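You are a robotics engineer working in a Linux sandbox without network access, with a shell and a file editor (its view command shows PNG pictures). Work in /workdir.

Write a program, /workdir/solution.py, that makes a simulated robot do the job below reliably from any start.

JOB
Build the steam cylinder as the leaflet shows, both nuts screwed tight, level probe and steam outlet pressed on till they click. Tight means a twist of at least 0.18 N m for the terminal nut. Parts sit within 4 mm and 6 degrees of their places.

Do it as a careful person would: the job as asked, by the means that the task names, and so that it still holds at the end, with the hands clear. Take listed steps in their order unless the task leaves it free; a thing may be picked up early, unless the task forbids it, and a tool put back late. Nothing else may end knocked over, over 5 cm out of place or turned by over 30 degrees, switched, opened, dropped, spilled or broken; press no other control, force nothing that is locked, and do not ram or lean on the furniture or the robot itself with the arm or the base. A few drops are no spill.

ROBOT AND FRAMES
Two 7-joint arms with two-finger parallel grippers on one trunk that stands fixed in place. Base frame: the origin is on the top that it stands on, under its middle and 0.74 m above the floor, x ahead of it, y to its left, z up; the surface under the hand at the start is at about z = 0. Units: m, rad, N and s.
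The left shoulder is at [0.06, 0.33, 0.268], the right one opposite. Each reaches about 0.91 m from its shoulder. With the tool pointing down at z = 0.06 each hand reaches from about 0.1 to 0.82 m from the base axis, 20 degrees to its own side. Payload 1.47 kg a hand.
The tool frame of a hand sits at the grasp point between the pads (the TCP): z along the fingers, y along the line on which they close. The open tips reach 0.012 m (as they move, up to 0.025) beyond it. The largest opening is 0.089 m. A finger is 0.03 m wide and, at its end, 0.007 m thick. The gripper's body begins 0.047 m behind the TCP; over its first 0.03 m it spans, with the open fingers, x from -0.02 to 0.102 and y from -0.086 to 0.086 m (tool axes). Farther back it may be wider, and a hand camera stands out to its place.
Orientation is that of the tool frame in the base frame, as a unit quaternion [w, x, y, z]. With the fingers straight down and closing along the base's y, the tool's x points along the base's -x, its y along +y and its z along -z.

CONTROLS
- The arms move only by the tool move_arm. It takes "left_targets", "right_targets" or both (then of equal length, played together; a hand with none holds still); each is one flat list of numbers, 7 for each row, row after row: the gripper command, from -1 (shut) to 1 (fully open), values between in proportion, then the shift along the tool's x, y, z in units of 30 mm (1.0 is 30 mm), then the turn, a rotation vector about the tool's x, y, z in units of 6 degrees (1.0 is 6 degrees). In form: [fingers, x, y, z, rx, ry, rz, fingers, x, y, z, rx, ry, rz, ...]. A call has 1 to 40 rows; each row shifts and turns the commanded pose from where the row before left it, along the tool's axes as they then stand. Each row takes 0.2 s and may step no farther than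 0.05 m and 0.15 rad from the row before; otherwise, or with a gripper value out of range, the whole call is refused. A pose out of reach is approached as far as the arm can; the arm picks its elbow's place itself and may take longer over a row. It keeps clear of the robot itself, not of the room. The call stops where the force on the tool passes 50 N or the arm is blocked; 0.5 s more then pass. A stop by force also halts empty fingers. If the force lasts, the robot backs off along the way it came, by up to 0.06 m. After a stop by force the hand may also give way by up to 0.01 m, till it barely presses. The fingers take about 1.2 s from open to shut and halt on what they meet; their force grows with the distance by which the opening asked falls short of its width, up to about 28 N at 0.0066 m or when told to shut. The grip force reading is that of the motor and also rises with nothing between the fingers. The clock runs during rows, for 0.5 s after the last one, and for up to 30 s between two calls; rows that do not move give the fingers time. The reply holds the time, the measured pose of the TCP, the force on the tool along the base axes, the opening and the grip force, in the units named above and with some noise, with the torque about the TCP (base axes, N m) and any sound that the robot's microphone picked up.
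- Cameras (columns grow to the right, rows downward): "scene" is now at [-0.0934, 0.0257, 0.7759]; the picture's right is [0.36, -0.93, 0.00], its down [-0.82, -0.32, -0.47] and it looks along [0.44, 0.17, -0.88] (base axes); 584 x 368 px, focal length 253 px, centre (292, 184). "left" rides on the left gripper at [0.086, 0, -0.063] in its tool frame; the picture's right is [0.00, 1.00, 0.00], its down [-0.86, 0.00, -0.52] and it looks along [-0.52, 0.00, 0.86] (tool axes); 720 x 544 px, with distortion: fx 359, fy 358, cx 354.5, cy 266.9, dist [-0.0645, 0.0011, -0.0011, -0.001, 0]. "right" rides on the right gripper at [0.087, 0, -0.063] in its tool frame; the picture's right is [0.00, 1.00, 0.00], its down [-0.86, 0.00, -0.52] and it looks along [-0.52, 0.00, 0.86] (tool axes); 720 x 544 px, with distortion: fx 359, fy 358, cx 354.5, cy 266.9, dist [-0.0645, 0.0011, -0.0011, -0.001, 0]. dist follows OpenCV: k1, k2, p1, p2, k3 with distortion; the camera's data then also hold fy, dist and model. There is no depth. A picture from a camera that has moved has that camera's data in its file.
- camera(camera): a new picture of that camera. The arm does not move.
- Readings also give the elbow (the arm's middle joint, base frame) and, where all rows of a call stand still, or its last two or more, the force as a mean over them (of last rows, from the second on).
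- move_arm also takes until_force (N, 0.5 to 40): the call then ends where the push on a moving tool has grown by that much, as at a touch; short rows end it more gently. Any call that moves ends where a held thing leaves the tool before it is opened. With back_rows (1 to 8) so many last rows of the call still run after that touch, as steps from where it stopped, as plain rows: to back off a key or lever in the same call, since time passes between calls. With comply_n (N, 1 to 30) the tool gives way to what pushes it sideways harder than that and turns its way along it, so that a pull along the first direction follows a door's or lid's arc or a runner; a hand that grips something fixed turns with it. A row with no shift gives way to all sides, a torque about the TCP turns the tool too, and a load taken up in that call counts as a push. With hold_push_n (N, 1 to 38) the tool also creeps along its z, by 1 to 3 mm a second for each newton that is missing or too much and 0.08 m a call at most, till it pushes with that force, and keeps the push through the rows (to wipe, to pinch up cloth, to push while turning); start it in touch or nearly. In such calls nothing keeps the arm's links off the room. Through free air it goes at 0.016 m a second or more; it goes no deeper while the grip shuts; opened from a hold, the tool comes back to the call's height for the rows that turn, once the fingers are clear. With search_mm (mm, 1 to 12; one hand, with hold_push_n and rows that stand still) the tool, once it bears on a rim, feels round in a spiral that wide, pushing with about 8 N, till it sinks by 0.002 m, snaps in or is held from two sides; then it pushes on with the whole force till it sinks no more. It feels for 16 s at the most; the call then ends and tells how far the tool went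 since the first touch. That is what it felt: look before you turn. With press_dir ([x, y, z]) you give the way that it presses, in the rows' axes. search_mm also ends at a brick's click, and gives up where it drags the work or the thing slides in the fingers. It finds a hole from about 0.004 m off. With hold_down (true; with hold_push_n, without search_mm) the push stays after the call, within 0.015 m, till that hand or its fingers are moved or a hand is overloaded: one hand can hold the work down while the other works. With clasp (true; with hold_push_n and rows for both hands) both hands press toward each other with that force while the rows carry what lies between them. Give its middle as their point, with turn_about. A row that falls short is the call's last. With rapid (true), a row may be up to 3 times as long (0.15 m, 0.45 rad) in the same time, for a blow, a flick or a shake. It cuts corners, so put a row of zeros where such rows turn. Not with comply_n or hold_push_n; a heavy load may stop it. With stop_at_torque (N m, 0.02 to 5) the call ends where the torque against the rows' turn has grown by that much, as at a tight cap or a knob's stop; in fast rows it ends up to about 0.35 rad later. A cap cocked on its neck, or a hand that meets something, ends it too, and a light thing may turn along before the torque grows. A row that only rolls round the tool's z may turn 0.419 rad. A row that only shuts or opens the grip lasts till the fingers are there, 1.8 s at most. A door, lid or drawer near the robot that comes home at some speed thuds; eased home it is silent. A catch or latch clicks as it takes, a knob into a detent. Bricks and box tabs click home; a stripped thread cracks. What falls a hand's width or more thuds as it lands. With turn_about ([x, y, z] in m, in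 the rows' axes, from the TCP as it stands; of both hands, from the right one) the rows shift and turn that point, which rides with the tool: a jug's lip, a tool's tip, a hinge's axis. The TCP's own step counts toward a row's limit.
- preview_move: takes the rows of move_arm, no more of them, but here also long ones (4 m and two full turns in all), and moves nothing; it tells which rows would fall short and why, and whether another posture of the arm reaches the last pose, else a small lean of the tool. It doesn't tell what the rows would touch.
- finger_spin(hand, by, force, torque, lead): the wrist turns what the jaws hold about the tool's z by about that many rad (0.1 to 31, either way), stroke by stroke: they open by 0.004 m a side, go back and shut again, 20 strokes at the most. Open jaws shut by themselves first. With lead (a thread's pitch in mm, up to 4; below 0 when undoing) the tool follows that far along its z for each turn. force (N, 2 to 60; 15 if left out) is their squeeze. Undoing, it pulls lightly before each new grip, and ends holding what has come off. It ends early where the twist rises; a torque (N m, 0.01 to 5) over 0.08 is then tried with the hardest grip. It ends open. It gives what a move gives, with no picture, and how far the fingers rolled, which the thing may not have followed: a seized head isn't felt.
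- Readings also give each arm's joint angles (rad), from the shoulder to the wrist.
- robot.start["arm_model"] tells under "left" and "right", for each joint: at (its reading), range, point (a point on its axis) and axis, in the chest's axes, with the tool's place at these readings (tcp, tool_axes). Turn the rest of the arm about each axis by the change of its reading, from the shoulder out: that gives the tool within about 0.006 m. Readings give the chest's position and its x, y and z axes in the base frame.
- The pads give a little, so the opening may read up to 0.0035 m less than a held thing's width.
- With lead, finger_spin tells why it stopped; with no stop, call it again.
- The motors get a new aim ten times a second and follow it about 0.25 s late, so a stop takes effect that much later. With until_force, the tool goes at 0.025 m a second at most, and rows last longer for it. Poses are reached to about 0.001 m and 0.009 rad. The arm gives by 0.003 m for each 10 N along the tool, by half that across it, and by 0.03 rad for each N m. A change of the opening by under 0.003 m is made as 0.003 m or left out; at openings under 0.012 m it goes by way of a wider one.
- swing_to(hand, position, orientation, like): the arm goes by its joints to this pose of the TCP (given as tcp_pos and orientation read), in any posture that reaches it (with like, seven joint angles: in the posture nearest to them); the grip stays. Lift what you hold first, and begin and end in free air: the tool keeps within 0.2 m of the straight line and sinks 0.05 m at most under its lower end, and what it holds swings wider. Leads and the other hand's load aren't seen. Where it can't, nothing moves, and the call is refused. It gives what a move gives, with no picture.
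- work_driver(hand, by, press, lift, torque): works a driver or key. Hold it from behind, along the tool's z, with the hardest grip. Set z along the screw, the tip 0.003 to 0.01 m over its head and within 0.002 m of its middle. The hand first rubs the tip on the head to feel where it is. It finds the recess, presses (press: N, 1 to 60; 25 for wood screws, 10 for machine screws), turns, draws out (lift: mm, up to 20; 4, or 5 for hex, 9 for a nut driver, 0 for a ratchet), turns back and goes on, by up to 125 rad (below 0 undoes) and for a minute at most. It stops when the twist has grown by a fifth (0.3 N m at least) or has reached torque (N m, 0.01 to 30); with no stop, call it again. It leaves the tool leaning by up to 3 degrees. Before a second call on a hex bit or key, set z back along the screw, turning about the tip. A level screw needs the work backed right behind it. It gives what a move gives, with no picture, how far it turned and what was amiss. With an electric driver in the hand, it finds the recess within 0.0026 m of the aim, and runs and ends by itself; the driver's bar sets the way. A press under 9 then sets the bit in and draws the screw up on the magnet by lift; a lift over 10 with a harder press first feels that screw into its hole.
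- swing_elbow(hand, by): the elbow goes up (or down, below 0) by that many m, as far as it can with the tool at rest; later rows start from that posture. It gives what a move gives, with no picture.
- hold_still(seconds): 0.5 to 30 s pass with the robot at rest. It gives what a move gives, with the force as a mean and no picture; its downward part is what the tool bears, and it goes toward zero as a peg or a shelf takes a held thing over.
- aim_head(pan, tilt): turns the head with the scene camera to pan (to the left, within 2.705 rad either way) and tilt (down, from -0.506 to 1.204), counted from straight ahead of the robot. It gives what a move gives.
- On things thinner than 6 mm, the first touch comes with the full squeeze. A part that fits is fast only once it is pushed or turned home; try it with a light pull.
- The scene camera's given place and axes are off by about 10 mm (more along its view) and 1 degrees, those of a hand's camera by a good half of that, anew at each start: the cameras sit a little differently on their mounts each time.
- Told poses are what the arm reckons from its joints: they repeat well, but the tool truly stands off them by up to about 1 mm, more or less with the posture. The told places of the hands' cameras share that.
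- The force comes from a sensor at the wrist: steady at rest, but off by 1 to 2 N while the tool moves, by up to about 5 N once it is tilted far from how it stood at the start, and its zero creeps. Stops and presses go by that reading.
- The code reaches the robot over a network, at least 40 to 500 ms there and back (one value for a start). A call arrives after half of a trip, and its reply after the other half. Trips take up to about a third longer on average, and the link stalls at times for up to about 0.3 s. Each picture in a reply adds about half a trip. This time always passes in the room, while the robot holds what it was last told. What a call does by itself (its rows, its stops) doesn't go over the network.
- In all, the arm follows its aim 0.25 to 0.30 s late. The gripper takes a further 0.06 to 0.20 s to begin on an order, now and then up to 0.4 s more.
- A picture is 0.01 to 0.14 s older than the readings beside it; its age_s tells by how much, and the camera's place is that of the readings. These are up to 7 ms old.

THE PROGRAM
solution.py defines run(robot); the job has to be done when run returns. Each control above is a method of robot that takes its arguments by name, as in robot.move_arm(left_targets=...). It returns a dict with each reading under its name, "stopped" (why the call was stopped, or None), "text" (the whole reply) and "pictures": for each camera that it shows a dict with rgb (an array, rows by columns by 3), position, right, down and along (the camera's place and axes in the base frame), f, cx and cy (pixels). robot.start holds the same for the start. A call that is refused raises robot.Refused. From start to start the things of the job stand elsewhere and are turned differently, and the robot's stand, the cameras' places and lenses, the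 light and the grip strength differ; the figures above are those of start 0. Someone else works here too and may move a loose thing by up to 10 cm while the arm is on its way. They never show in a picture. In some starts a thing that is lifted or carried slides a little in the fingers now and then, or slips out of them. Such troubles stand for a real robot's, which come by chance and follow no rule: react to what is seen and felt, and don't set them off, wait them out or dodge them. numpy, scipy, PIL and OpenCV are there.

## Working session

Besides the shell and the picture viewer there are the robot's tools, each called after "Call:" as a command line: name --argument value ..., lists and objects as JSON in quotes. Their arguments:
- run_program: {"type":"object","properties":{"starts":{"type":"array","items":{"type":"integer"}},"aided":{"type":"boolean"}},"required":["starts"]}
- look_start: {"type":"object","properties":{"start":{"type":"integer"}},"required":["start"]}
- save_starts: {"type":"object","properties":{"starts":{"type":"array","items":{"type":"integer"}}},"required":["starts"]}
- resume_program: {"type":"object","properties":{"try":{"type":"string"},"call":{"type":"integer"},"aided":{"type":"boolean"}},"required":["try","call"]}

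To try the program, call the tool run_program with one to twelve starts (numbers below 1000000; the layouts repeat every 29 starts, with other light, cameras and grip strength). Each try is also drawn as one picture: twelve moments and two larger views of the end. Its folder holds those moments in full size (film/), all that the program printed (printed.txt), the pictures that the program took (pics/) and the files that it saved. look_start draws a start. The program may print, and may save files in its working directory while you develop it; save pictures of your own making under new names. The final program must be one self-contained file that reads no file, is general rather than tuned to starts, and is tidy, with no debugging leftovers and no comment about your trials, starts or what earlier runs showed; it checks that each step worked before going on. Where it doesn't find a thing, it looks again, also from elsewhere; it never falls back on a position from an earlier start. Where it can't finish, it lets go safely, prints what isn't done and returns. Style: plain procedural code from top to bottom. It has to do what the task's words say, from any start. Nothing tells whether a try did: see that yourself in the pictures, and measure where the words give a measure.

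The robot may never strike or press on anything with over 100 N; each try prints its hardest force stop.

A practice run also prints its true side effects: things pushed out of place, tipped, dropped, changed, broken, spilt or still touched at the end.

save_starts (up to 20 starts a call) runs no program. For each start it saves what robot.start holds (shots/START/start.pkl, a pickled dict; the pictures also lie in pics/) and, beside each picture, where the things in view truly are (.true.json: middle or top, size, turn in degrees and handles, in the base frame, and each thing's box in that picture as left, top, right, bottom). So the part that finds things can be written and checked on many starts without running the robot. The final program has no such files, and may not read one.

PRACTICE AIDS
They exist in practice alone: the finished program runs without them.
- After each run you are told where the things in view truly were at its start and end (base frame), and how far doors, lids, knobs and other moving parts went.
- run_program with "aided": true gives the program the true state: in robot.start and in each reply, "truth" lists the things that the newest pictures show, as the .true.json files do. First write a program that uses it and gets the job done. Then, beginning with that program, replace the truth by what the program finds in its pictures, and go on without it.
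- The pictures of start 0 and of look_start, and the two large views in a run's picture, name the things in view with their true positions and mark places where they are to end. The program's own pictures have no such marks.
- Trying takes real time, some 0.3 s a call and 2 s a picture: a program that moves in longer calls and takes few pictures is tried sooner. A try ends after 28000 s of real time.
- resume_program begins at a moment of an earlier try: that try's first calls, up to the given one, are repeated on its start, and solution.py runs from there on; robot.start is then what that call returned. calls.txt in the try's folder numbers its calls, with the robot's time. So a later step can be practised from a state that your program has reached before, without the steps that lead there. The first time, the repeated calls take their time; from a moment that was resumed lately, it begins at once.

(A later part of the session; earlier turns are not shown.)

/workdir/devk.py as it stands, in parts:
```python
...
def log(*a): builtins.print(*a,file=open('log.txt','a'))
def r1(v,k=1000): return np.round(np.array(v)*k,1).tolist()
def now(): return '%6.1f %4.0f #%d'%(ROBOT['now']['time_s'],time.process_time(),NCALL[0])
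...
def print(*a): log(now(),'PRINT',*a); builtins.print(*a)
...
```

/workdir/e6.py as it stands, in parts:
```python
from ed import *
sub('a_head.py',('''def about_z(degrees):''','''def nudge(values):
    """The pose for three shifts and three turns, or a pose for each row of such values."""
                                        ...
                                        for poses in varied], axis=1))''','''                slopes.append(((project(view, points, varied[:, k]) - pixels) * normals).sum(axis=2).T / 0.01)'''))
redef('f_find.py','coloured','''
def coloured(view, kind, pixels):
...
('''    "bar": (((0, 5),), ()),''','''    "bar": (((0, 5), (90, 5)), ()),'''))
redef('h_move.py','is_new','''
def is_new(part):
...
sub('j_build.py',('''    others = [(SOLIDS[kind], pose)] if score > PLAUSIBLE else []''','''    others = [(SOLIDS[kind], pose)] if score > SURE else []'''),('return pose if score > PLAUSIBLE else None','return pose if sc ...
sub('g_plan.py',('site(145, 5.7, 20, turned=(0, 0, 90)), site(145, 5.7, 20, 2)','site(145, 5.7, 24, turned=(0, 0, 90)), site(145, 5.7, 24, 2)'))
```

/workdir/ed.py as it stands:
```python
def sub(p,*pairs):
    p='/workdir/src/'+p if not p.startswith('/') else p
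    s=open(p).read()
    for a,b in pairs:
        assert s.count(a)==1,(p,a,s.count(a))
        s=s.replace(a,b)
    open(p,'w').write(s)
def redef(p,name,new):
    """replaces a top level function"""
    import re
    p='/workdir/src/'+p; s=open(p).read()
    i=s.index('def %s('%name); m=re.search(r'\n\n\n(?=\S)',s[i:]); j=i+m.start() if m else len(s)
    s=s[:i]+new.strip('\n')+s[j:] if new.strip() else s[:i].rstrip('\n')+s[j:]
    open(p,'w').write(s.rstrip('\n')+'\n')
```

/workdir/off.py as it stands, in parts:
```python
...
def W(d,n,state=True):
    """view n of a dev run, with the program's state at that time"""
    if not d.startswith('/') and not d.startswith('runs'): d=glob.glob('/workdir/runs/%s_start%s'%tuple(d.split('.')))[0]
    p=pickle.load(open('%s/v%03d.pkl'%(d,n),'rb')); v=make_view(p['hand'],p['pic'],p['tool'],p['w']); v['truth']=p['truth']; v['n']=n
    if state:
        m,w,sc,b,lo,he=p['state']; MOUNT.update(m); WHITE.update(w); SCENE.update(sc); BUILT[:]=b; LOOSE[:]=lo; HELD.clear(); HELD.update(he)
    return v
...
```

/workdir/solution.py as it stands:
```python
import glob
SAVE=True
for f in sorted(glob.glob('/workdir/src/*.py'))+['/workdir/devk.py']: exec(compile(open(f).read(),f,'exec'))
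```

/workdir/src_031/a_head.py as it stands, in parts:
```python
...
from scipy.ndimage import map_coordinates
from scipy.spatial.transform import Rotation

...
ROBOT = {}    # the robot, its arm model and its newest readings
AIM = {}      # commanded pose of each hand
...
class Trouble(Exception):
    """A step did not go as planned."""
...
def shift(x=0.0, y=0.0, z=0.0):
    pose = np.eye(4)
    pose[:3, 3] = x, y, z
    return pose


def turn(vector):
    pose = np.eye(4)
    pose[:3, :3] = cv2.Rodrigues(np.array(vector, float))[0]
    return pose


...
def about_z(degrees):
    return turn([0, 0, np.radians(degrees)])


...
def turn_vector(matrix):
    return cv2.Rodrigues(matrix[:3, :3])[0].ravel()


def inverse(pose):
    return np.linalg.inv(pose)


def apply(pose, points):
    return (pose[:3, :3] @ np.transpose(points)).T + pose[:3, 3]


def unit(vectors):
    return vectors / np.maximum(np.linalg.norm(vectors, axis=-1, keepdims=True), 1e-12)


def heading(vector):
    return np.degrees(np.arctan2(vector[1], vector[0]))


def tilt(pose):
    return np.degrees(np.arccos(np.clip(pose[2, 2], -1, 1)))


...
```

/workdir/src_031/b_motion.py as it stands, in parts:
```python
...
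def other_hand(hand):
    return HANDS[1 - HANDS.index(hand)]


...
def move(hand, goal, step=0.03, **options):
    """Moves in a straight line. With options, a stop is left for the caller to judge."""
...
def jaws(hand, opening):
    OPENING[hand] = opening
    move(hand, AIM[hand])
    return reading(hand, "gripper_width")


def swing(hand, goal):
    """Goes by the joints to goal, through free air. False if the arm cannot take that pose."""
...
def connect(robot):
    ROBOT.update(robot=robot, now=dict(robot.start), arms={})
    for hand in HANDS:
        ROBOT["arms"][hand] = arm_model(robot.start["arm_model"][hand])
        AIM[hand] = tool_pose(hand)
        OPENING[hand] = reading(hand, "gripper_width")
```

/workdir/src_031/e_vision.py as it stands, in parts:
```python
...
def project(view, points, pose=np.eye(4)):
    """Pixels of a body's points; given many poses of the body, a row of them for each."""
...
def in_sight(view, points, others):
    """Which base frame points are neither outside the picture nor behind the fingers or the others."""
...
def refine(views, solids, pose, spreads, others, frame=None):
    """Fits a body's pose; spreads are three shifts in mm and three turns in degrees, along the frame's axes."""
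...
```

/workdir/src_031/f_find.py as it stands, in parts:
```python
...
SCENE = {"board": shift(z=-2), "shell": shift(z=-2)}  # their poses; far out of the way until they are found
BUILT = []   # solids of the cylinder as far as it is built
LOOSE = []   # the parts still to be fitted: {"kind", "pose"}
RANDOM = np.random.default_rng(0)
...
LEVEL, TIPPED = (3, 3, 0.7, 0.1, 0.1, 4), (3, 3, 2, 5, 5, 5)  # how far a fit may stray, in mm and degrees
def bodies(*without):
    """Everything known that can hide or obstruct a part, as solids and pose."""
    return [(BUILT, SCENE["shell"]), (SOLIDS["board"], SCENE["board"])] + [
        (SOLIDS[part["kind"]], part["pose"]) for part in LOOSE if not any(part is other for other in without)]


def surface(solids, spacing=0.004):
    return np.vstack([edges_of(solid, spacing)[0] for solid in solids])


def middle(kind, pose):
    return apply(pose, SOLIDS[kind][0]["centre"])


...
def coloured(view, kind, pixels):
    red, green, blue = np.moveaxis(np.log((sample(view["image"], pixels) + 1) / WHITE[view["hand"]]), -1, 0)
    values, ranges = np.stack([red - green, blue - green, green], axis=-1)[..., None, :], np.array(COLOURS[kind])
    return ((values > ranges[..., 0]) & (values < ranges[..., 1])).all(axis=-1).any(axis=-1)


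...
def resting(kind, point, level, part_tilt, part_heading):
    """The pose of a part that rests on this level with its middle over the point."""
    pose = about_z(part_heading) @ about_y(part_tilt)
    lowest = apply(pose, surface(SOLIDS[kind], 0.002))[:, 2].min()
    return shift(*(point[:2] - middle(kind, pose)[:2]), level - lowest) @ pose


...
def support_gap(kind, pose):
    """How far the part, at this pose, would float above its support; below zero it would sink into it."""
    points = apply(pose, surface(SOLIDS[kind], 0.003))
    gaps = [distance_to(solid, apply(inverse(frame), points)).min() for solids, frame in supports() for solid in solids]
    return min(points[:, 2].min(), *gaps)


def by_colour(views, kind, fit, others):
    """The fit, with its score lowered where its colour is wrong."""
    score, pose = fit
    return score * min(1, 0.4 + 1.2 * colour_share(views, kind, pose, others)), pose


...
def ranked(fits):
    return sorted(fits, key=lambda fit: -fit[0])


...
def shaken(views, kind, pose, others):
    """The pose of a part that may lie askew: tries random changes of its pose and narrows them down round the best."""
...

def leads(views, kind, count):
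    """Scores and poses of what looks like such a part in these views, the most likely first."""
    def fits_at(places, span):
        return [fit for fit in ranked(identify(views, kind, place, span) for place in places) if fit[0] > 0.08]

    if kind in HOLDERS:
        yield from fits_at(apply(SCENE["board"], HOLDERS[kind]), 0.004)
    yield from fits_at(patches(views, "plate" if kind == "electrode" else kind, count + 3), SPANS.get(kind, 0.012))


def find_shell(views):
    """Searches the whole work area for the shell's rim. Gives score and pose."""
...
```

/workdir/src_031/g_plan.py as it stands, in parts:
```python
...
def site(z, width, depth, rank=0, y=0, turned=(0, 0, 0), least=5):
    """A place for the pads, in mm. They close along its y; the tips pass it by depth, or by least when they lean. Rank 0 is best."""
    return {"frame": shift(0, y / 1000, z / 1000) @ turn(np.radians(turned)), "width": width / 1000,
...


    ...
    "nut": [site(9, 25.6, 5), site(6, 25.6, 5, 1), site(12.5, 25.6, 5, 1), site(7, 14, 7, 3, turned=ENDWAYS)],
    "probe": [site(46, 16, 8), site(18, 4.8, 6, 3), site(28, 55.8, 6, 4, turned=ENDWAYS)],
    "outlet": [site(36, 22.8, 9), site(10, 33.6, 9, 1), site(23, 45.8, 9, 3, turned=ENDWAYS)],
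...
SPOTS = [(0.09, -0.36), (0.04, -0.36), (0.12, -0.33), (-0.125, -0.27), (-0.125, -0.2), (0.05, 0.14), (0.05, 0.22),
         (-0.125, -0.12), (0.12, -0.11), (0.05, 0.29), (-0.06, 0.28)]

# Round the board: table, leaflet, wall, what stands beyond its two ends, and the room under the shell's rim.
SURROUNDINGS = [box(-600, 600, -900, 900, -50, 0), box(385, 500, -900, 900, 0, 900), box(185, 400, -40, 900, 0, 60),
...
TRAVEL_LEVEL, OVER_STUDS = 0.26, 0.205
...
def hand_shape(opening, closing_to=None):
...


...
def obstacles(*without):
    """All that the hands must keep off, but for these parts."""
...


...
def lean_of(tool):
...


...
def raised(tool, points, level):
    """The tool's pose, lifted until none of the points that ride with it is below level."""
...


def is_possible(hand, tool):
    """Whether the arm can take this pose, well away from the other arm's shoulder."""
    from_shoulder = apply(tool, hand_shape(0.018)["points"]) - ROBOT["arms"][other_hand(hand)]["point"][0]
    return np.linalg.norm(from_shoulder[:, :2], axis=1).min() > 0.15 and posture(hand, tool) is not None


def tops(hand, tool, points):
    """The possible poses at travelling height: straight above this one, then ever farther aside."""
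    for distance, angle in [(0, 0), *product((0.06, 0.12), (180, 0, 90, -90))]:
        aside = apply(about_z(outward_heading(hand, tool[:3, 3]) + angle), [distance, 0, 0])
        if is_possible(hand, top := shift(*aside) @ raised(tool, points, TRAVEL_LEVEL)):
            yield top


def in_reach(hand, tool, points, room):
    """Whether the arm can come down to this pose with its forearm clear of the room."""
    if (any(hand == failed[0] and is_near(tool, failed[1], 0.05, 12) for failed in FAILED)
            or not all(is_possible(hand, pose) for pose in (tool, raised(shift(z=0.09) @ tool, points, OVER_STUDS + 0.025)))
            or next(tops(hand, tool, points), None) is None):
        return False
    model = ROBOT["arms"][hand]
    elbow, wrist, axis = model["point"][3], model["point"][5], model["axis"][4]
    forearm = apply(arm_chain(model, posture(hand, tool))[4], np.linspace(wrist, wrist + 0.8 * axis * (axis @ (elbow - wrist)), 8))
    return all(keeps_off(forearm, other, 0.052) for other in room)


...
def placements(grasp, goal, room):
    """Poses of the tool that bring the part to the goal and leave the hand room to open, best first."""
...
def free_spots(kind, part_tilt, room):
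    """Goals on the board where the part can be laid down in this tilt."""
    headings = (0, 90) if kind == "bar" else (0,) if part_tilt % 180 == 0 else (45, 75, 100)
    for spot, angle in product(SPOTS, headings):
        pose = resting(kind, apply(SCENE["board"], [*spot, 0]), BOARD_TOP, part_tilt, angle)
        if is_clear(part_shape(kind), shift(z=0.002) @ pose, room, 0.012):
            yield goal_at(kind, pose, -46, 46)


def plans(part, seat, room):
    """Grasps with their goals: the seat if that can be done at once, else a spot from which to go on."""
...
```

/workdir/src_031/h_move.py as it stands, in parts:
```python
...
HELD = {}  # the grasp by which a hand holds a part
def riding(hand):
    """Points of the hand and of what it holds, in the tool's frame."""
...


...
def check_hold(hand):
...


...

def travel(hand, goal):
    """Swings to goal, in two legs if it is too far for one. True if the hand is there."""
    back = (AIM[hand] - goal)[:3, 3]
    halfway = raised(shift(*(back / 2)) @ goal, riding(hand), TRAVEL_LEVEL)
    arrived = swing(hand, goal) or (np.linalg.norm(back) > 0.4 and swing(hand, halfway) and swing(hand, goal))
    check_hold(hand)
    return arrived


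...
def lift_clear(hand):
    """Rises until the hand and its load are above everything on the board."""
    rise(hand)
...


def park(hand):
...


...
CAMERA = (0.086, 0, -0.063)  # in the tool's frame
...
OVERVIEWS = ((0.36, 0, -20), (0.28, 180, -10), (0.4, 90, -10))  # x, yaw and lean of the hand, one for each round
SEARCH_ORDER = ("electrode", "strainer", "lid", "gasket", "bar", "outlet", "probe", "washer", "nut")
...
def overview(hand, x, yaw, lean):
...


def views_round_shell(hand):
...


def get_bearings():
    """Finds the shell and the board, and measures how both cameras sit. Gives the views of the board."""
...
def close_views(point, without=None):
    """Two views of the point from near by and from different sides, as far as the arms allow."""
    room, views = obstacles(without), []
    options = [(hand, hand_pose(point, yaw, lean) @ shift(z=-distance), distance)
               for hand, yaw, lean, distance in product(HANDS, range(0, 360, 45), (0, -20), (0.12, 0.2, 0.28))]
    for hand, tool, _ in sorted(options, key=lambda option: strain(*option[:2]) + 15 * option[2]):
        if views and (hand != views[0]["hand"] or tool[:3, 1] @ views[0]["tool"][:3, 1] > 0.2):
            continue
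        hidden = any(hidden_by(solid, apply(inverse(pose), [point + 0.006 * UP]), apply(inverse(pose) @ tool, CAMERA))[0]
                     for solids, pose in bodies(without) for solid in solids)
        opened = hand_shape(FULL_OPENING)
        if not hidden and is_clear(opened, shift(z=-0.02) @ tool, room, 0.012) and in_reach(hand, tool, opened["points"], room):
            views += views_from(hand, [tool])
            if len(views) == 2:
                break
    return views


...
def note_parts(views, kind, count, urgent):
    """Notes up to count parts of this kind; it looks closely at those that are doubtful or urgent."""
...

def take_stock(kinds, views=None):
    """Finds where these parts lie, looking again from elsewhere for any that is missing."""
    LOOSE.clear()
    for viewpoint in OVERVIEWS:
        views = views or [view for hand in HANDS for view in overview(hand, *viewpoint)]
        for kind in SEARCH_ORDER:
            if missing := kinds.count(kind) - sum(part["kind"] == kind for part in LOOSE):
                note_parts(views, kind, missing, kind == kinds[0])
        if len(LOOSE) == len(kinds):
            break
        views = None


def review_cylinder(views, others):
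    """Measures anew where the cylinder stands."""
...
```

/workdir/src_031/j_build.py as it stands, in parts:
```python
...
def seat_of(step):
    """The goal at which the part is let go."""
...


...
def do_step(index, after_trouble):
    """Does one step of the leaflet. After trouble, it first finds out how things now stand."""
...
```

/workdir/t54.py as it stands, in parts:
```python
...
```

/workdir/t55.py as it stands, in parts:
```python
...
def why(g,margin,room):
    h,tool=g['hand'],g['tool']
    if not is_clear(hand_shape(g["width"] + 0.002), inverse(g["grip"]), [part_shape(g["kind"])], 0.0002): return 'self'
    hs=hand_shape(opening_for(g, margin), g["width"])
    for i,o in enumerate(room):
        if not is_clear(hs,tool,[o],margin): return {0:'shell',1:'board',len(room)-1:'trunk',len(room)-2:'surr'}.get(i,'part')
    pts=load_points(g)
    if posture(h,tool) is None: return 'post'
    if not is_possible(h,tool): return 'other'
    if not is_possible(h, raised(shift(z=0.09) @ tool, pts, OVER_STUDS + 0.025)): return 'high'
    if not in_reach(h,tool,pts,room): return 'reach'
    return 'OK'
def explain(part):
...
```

```bash
cd /workdir && python3 - <<'EOF'
from ed import *
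sub('g_plan.py',('''def is_possible(hand, tool):
    """Whether the arm can take this pose, well away from the other arm's shoulder."""
    from_shoulder = apply(tool, hand_shape(0.018)["points"]) - ROBOT["arms"][other_hand(hand)]["point"][0]
''','''def is_possible(hand, tool, points):
    """Whether the arm can take this pose, with the points that ride on it well away from the other arm's shoulder."""
    from_shoulder = apply(tool, points) - ROBOT["arms"][other_hand(hand)]["point"][0]
'''),('''        if is_possible(hand, top := shift(*aside) @ raised(tool, points, TRAVEL_LEVEL)):
            yield top''','''        top = shift(*aside) @ raised(tool, points, TRAVEL_LEVEL)
        if is_possible(hand, top, points):
            yield top'''),('is_possible(hand, pose) for','is_possible(hand, pose, points) for'),
('site(18, 4.8, 6, 3), site(28, 55.8','site(18, 4.8, 6, 3, least=2), site(9, 4.8, 6, 4, least=2),\n              site(28, 55.8'))
redef('h_move.py','travel','''def travel(hand, goal):
    """Swings to goal; where that is refused, by way of a pose halfway there. True if the hand is there."""
    half = shift(*(goal - AIM[hand])[:3, 3] / 2)
    stops = [raised(pose, riding(hand), TRAVEL_LEVEL) for pose in (inverse(half) @ goal, half @ AIM[hand])]
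    arrived = swing(hand, goal) or any(swing(hand, stop) and swing(hand, goal) for stop in stops)
    check_hold(hand)
    return arrived
''')
sub('h_move.py',('''        if views and (hand != views[0]["hand"] or tool[:3, 1] @ views[0]["tool"][:3, 1] > 0.2):
            continue
''','''        if views and (hand != views[0]["hand"] or tool[:3, 1] @ views[0]["tool"][:3, 1] > 0.2
                      or np.linalg.norm(apply(tool - views[0]["tool"], CAMERA)[:2]) < 0.08):
            continue
'''))
sub('a_head.py',('from scipy.spatial.transform import Rotation','from scipy.spatial import KDTree\nfrom scipy.spatial.transform import Rotation'))
sub('f_find.py',('''def leads(views, kind, count):''','''def coloured_room(views, kind):
    """The points over and round the board at which most of the views see the kind's colour."""
    points = apply(SCENE["board"], np.mgrid[-0.25:0.3:0.004, -0.445:0.445:0.004, 0:0.26:0.004].reshape(3, -1).T)
    votes = sum(coloured(view, kind, project(view, points)) for view in views)
    points, votes = points[votes >= 3], votes[votes >= 3]
    return points[votes > 0.7 * sum(in_sight(view, points, [(BUILT, SCENE["shell"])]) for view in views)]


def askew(views, kind):
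    """Fits for a part that hangs or leans, from those of many random poses that best fill the room of its colour."""
    cloud, core, others = coloured_room(views, kind), surface(SOLIDS[kind][:1], 0.02), bodies()
    if len(cloud) < 20:
        return []
    turns = Rotation.random(80000, RANDOM).as_matrix()
    turns = turns[turns[:, 2, 2] > -0.2]
    places = RANDOM.choice(cloud, len(turns)) - (turns @ RANDOM.choice(core, len(turns))[..., None])[..., 0]
    gaps, _ = KDTree(cloud).query(core @ turns.swapaxes(1, 2) + places[:, None], distance_upper_bound=0.02)
    fits = []
    for k in np.argsort(np.minimum(gaps, 0.02).sum(axis=1))[:5]:
        pose = shaken(views, kind, shift(*places[k]) @ turn(turn_vector(turns[k])), others)
        fits.append(by_colour(views, kind, refine(views, SOLIDS[kind], pose, TIPPED, others), others))
    return ranked(fits)[:2]


def leads(views, kind, count):'''))
EOF
cat > t59.py <<'EOF'
from off import *
for ns in ([59,60,61,62],[57,58,59,60,61,62],[63,64,65,66],[57,58,63,64,65,66]):
    vs=[W('031.230',n) for n in ns]; LOOSE.clear()
    t0=time.time(); c=coloured_room(vs,'gasket'); t1=time.time()
    print(ns,len(c),c.mean(0) if len(c) else '',round(t1-t0,1))
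    for s,p in askew(vs,'gasket'): print('  %.2f'%s,middle('gasket',p)*1000,round(tilt(p)),round(heading(p[:3,2])),round(time.time()-t1,1))
EOF
python3 t59.py
```

```text
[59, 60, 61, 62] 563 [0.38 0.1  0.11] 0.8
  0.54 [380.22 110.06 115.91] 65 -70 5.2
  0.54 [380.22 110.08 115.86] 65 -70 5.2
[57, 58, 59, 60, 61, 62] 1207 [0.38 0.11 0.09] 1.2
  0.57 [380.46 109.91 116.1 ] 65 -70 7.4
  0.56 [380.47 109.91 116.06] 65 -70 7.4
[63, 64, 65, 66] 678 [0.43 0.11 0.11] 0.7
  0.54 [380.19 109.65 116.38] 65 -70 4.7
  0.53 [380.13 109.66 116.35] 65 -70 4.7
[57, 58, 63, 64, 65, 66] 1581 [0.41 0.12 0.09] 1.0
  0.57 [380.51 109.8  116.3 ] 65 -70 7.1
  0.57 [380.51 109.8  116.31] 65 -70 7.1
```

```bash
cd /workdir && sed -i 's/if not is_possible(h,tool):/if not is_possible(h,tool,pts):/; s/OVER_STUDS + 0.025)): return .high./OVER_STUDS + 0.025),pts): return "high"/' t55.py && cat > t60.py <<'EOF'
from t55 import *
vs=[W('031.230',n) for n in (59,60,61,62)]; lo=list(LOOSE); LOOSE.clear()
s,p=askew(vs,'gasket')[0]
W('031.230',71); part={'kind':'gasket','pose':p}; LOOSE.append(part); print([q['kind'] for q in LOOSE], support_gap('gasket',p))
explain(part); room=obstacles(part)
print([mm(inverse(SCENE['board'])@g['pose']) for g in free_spots('gasket',0,room)])
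t0=time.time()
for g,goal in islice(plans(part,seat_of(STEPS[4]),room),3): print(g['hand'],mm(g['tool']),heading(g['tool'][:3,1])-90,lean_of(g['tool']),g['opening'],mm(goal['pose']),time.time()-t0)
EOF
python3 t60.py
```

```text
['lid', 'outlet', 'probe', 'washer', 'washer', 'nut', 'nut', 'gasket'] -0.002277144398104573
   ('left', -68) {'self': 24, 'OK': 4, 'shell': 8}
   ('left', -45) {'self': 24, 'OK': 7, 'shell': 3, 'high': 2}
   ('left', -30) {'self': 30, 'OK': 4, 'post': 1, 'shell': 1}
   ('left', -15) {'self': 30, 'OK': 3, 'shell': 2, 'post': 1}
   ('left', 0) {'self': 60, 'OK': 8, 'shell': 4}
   ('left', 15) {'self': 30, 'OK': 4, 'shell': 2}
   ('left', 25) {'self': 30, 'OK': 5, 'shell': 1}
   ('left', 33) {'self': 30, 'OK': 5, 'shell': 1}
   ('right', -68) {'OK': 4, 'self': 24, 'shell': 8}
   ('right', -45) {'OK': 9, 'self': 24, 'shell': 3}
   ('right', -30) {'self': 30, 'OK': 5, 'shell': 1}
   ('right', -15) {'self': 30, 'OK': 4, 'shell': 2}
   ('right', 0) {'self': 60, 'OK': 8, 'shell': 4}
   ('right', 15) {'self': 30, 'OK': 4, 'shell': 2}
   ('right', 25) {'self': 30, 'OK': 5, 'shell': 1}
   ('right', 33) {'self': 30, 'OK': 5, 'shell': 1}
[array([ 120., -330.,   12.])]
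left [319.2  69.3 133.2] -249.59923577430544 25.000000000000004 0.022400000000000003 [ 473.2 -150.2   12. ] 0.2589750289916992
left [453.  119.1 133.2] -249.59923577430544 25.000000000000004 0.022400000000000003 [ 473.2 -150.2   12. ] 0.2720913887023926
right [319.2  69.3 133.2] -249.59923577430544 25.000000000000004 0.022400000000000003 [ 473.2 -150.2   12. ] 0.28747081756591797
```

```bash
cd /workdir && python3 - <<'EOF'
from ed import *
sub('f_find.py',('''count + 3), SPANS.get(kind, 0.012))
''','''count + 3), SPANS.get(kind, 0.012))
    if kind in ("strainer", "bar", "gasket"):
        yield from askew(views, kind)
'''))
sub('h_move.py',('''        if len(LOOSE) == len(kinds):
            break
        views = None
''','''        if len(LOOSE) == len(kinds):
            break
        views = None
'''))
redef('h_move.py','take_stock','''def take_stock(kinds, views=None):
    """Finds where these parts lie, looking again from elsewhere, and into the shell, for any that is missing."""
    LOOSE.clear()
    for attempt, viewpoint in enumerate(OVERVIEWS):
        if attempt or not views:
            views = [view for hand in HANDS for view in overview(hand, *viewpoint)]
        if attempt:
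            views += views_round_shell(HANDS[attempt % 2])
        for kind in SEARCH_ORDER:
            if missing := kinds.count(kind) - sum(part["kind"] == kind for part in LOOSE):
                note_parts(views, kind, missing, kind == kinds[0])
        if len(LOOSE) == len(kinds):
            break
''')
sub('g_plan.py',('''    for spot, angle in product(SPOTS, headings):
        pose = resting(kind, apply(SCENE["board"], [*spot, 0]), BOARD_TOP, part_tilt, angle)
''','''    for spot, angle in product([(x, y, BOARD_TOP) for x, y in SPOTS] + [RAILS] * (kind == "gasket"), headings):
        pose = resting(kind, apply(SCENE["board"], spot), spot[2], part_tilt, angle)
'''),('''(0.05, 0.29), (-0.06, 0.28)]
''','''(0.05, 0.29), (-0.06, 0.28)]
RAILS = (-0.085, 0.19, 0.022)  # the gasket's holder
'''))
EOF
python3 t60.py | tail -4
cat > devinj.py <<'EOF'
# practice only: drops one kind of part again and again near the shell
RNG=np.random.default_rng()
INJ={'left':0}
present0=present
def present(hand,goal,height):
    g=HELD[hand]
    if INJ['left'] and goal['leans'][1]!=46:
        INJ['left']-=1; INJ['tries']=0
        tool=next(placements(g,goal,obstacles())); top=next(tops(hand,tool,riding(hand))); park(other_hand(hand)); lift_clear(hand)
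        if RNG.random()<.5:
            d=(AIM[hand]-top)[:2,3]; d=unit(d)*min(np.linalg.norm(d),RNG.uniform(0,.11)); travel(hand,shift(*d)@top@about_z(RNG.uniform(-1,1)*np.linalg.norm(d)*400))
        else:
            travel(hand,top); move(hand,shift(z=RNG.uniform(0,1)*(tool[2,3]+height-top[2,3]))@top)
        log(now(),'  INJECT',g['kind'],r1(middle(g['kind'],AIM[hand]@g['grip'])-SCENE['shell'][:3,3]))
        jaws(hand,g['width']+.006); jaws(hand,0); raise Trouble('injected')
    return present0(hand,goal,height)
def run(robot):
    connect(robot)
    take_stock([s[0] for s in STEPS],get_bearings()); target=RNG.choice(TARGETS); log('TARGET',target)
    for i,step in enumerate(STEPS):
        INJ.update(left=4*(step[0]==target),tries=0); k=0
        while INJ['tries']<3:
            INJ['tries']+=1
            try: do_step(i,k>0); log(now(),'RESULT',step[0],'ok',k); break
            except Trouble as t: log(now(),'PRINT',t); k+=1
            except Exception: log(traceback.format_exc()); return
        else:
            log(now(),'RESULT',step[0],'FAILED',[(t['centre'],t['tilt'],t['yaw']) for t in TRUTH['last'] if step[0] in t['name']]); return
        if step[0]==target: return
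TARGETS=['strainer','bar','gasket','gasket']
EOF
cat loader_inj.py; cp loader_inj.py solution.py; python3 mock.py 17 dev | tail -3
```

```text
[array([ 120., -330.,   12.]), array([-85., 190.,  22.])]
left [319.2  69.3 133.2] -249.59923577430544 25.000000000000004 0.022400000000000003 [ 473.2 -150.2   12. ] 0.47614002227783203
left [453.  119.1 133.2] -249.59923577430544 25.000000000000004 0.022400000000000003 [ 473.2 -150.2   12. ] 0.5000801086425781
right [319.2  69.3 133.2] -249.59923577430544 25.000000000000004 0.022400000000000003 [ 473.2 -150.2   12. ] 0.5157873630523682
import glob
SAVE=True
for f in sorted(glob.glob('/workdir/src/*.py'))+['/workdir/devk.py','/workdir/devinj.py']: exec(compile(open(f).read(),f,'exec'))
   1112  21s outlet right y45 l-68 w23
The steam cylinder is built.
layout 17 robot time 1183 calls 507 cpu 22
```

```bash
cd /workdir && ls && wc -l src/*.py && cat solution.py && cat devinj.py
```

```text
__pycache__
a.txt
a0.txt
allmock.sh
b.txt
b0.txt
build.py
cal.pkl
calL0.npy
dev.py
dev2.py
devinj.py
devk.py
e1.py
e2.py
e3.py
e4.py
e5.py
e6.py
e7.py
ed.py
final.py
fits_false.pkl
fits_true.pkl
gs.py
loader.py
loader_inj.py
m1.pkl
m1.py
m2.pkl
m2.py
meas.py
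mock.py
mont.py
o.png
odd.pkl
off.py
pics
reg.pkl
reg.py
runs
shots
solution.py
src
src_021
src_023
src_026
src_027
src_028
src_029
src_031
st.pkl
st.txt
st30.pkl
st33.pkl
st36.pkl
st39.pkl
st40.pkl
st44.pkl
st45.pkl
st54.pkl
start0
t1.py
t10.py
t11.py
t12.py
t13.py
t14.py
t2.py
t20.py
t21.out
t21.py
t22.py
t23.py
t24.py
t25.py
t26.py
t27.py
t28.py
t29.py
t3.py
t30.py
t31.py
t32.py
t33.py
t34.py
t35.py
t36.py
t37.py
t38.py
t39.py
t4.py
t40.py
t41.py
t42.py
t43.py
t44.py
t45.py
t46.py
t47.py
t48.pkl
t48.py
t49.py
t5.py
t50.py
t51.py
t52.py
t53.py
t54.py
t55.py
t56.py
t57.py
t58.py
t59.py
t6.py
t60.py
t7.py
t8.py
t8h.py
t9.py
t_ik.py
tab.py
v
   97 src/a_head.py
  154 src/b_motion.py
  107 src/c_solids.py
   86 src/d_kit.py
  158 src/e_vision.py
  273 src/f_find.py
  241 src/g_plan.py
  243 src/h_move.py
  111 src/i_handle.py
  226 src/j_build.py
 1696 total
import glob
SAVE=True
for f in sorted(glob.glob('/workdir/src/*.py'))+['/workdir/devk.py','/workdir/devinj.py']: exec(compile(open(f).read(),f,'exec'))
# practice only: drops one kind of part again and again near the shell
RNG=np.random.default_rng()
INJ={'left':0}
present0=present
def present(hand,goal,height):
    g=HELD[hand]
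    if INJ['left'] and goal['leans'][1]!=46:
        INJ['left']-=1; INJ['tries']=0
        tool=next(placements(g,goal,obstacles())); top=next(tops(hand,tool,riding(hand))); park(other_hand(hand)); lift_clear(hand)
        if RNG.random()<.5:
            d=(AIM[hand]-top)[:2,3]; d=unit(d)*min(np.linalg.norm(d),RNG.uniform(0,.11)); travel(hand,shift(*d)@top@about_z(RNG.uniform(-1,1)*np.linalg.norm(d)*400))
        else:
            travel(hand,top); move(hand,shift(z=RNG.uniform(0,1)*(tool[2,3]+height-top[2,3]))@top)
        log(now(),'  INJECT',g['kind'],r1(middle(g['kind'],AIM[hand]@g['grip'])-SCENE['shell'][:3,3]))
        jaws(hand,g['width']+.006); jaws(hand,0); raise Trouble('injected')
    return present0(hand,goal,height)
def run(robot):
    connect(robot)
    take_stock([s[0] for s in STEPS],get_bearings()); target=RNG.choice(TARGETS); log('TARGET',target)
    for i,step in enumerate(STEPS):
        INJ.update(left=4*(step[0]==target),tries=0); k=0
        while INJ['tries']<3:
            INJ['tries']+=1
            try: do_step(i,k>0); log(now(),'RESULT',step[0],'ok',k); break
            except Trouble as t: log(now(),'PRINT',t); k+=1
            except Exception: log(traceback.format_exc()); return
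        else:
            log(now(),'RESULT',step[0],'FAILED',[(t['centre'],t['tilt'],t['yaw']) for t in TRUTH['last'] if step[0] in t['name']]); return
        if step[0]==target: return
TARGETS=['strainer','bar','gasket','gasket']
```

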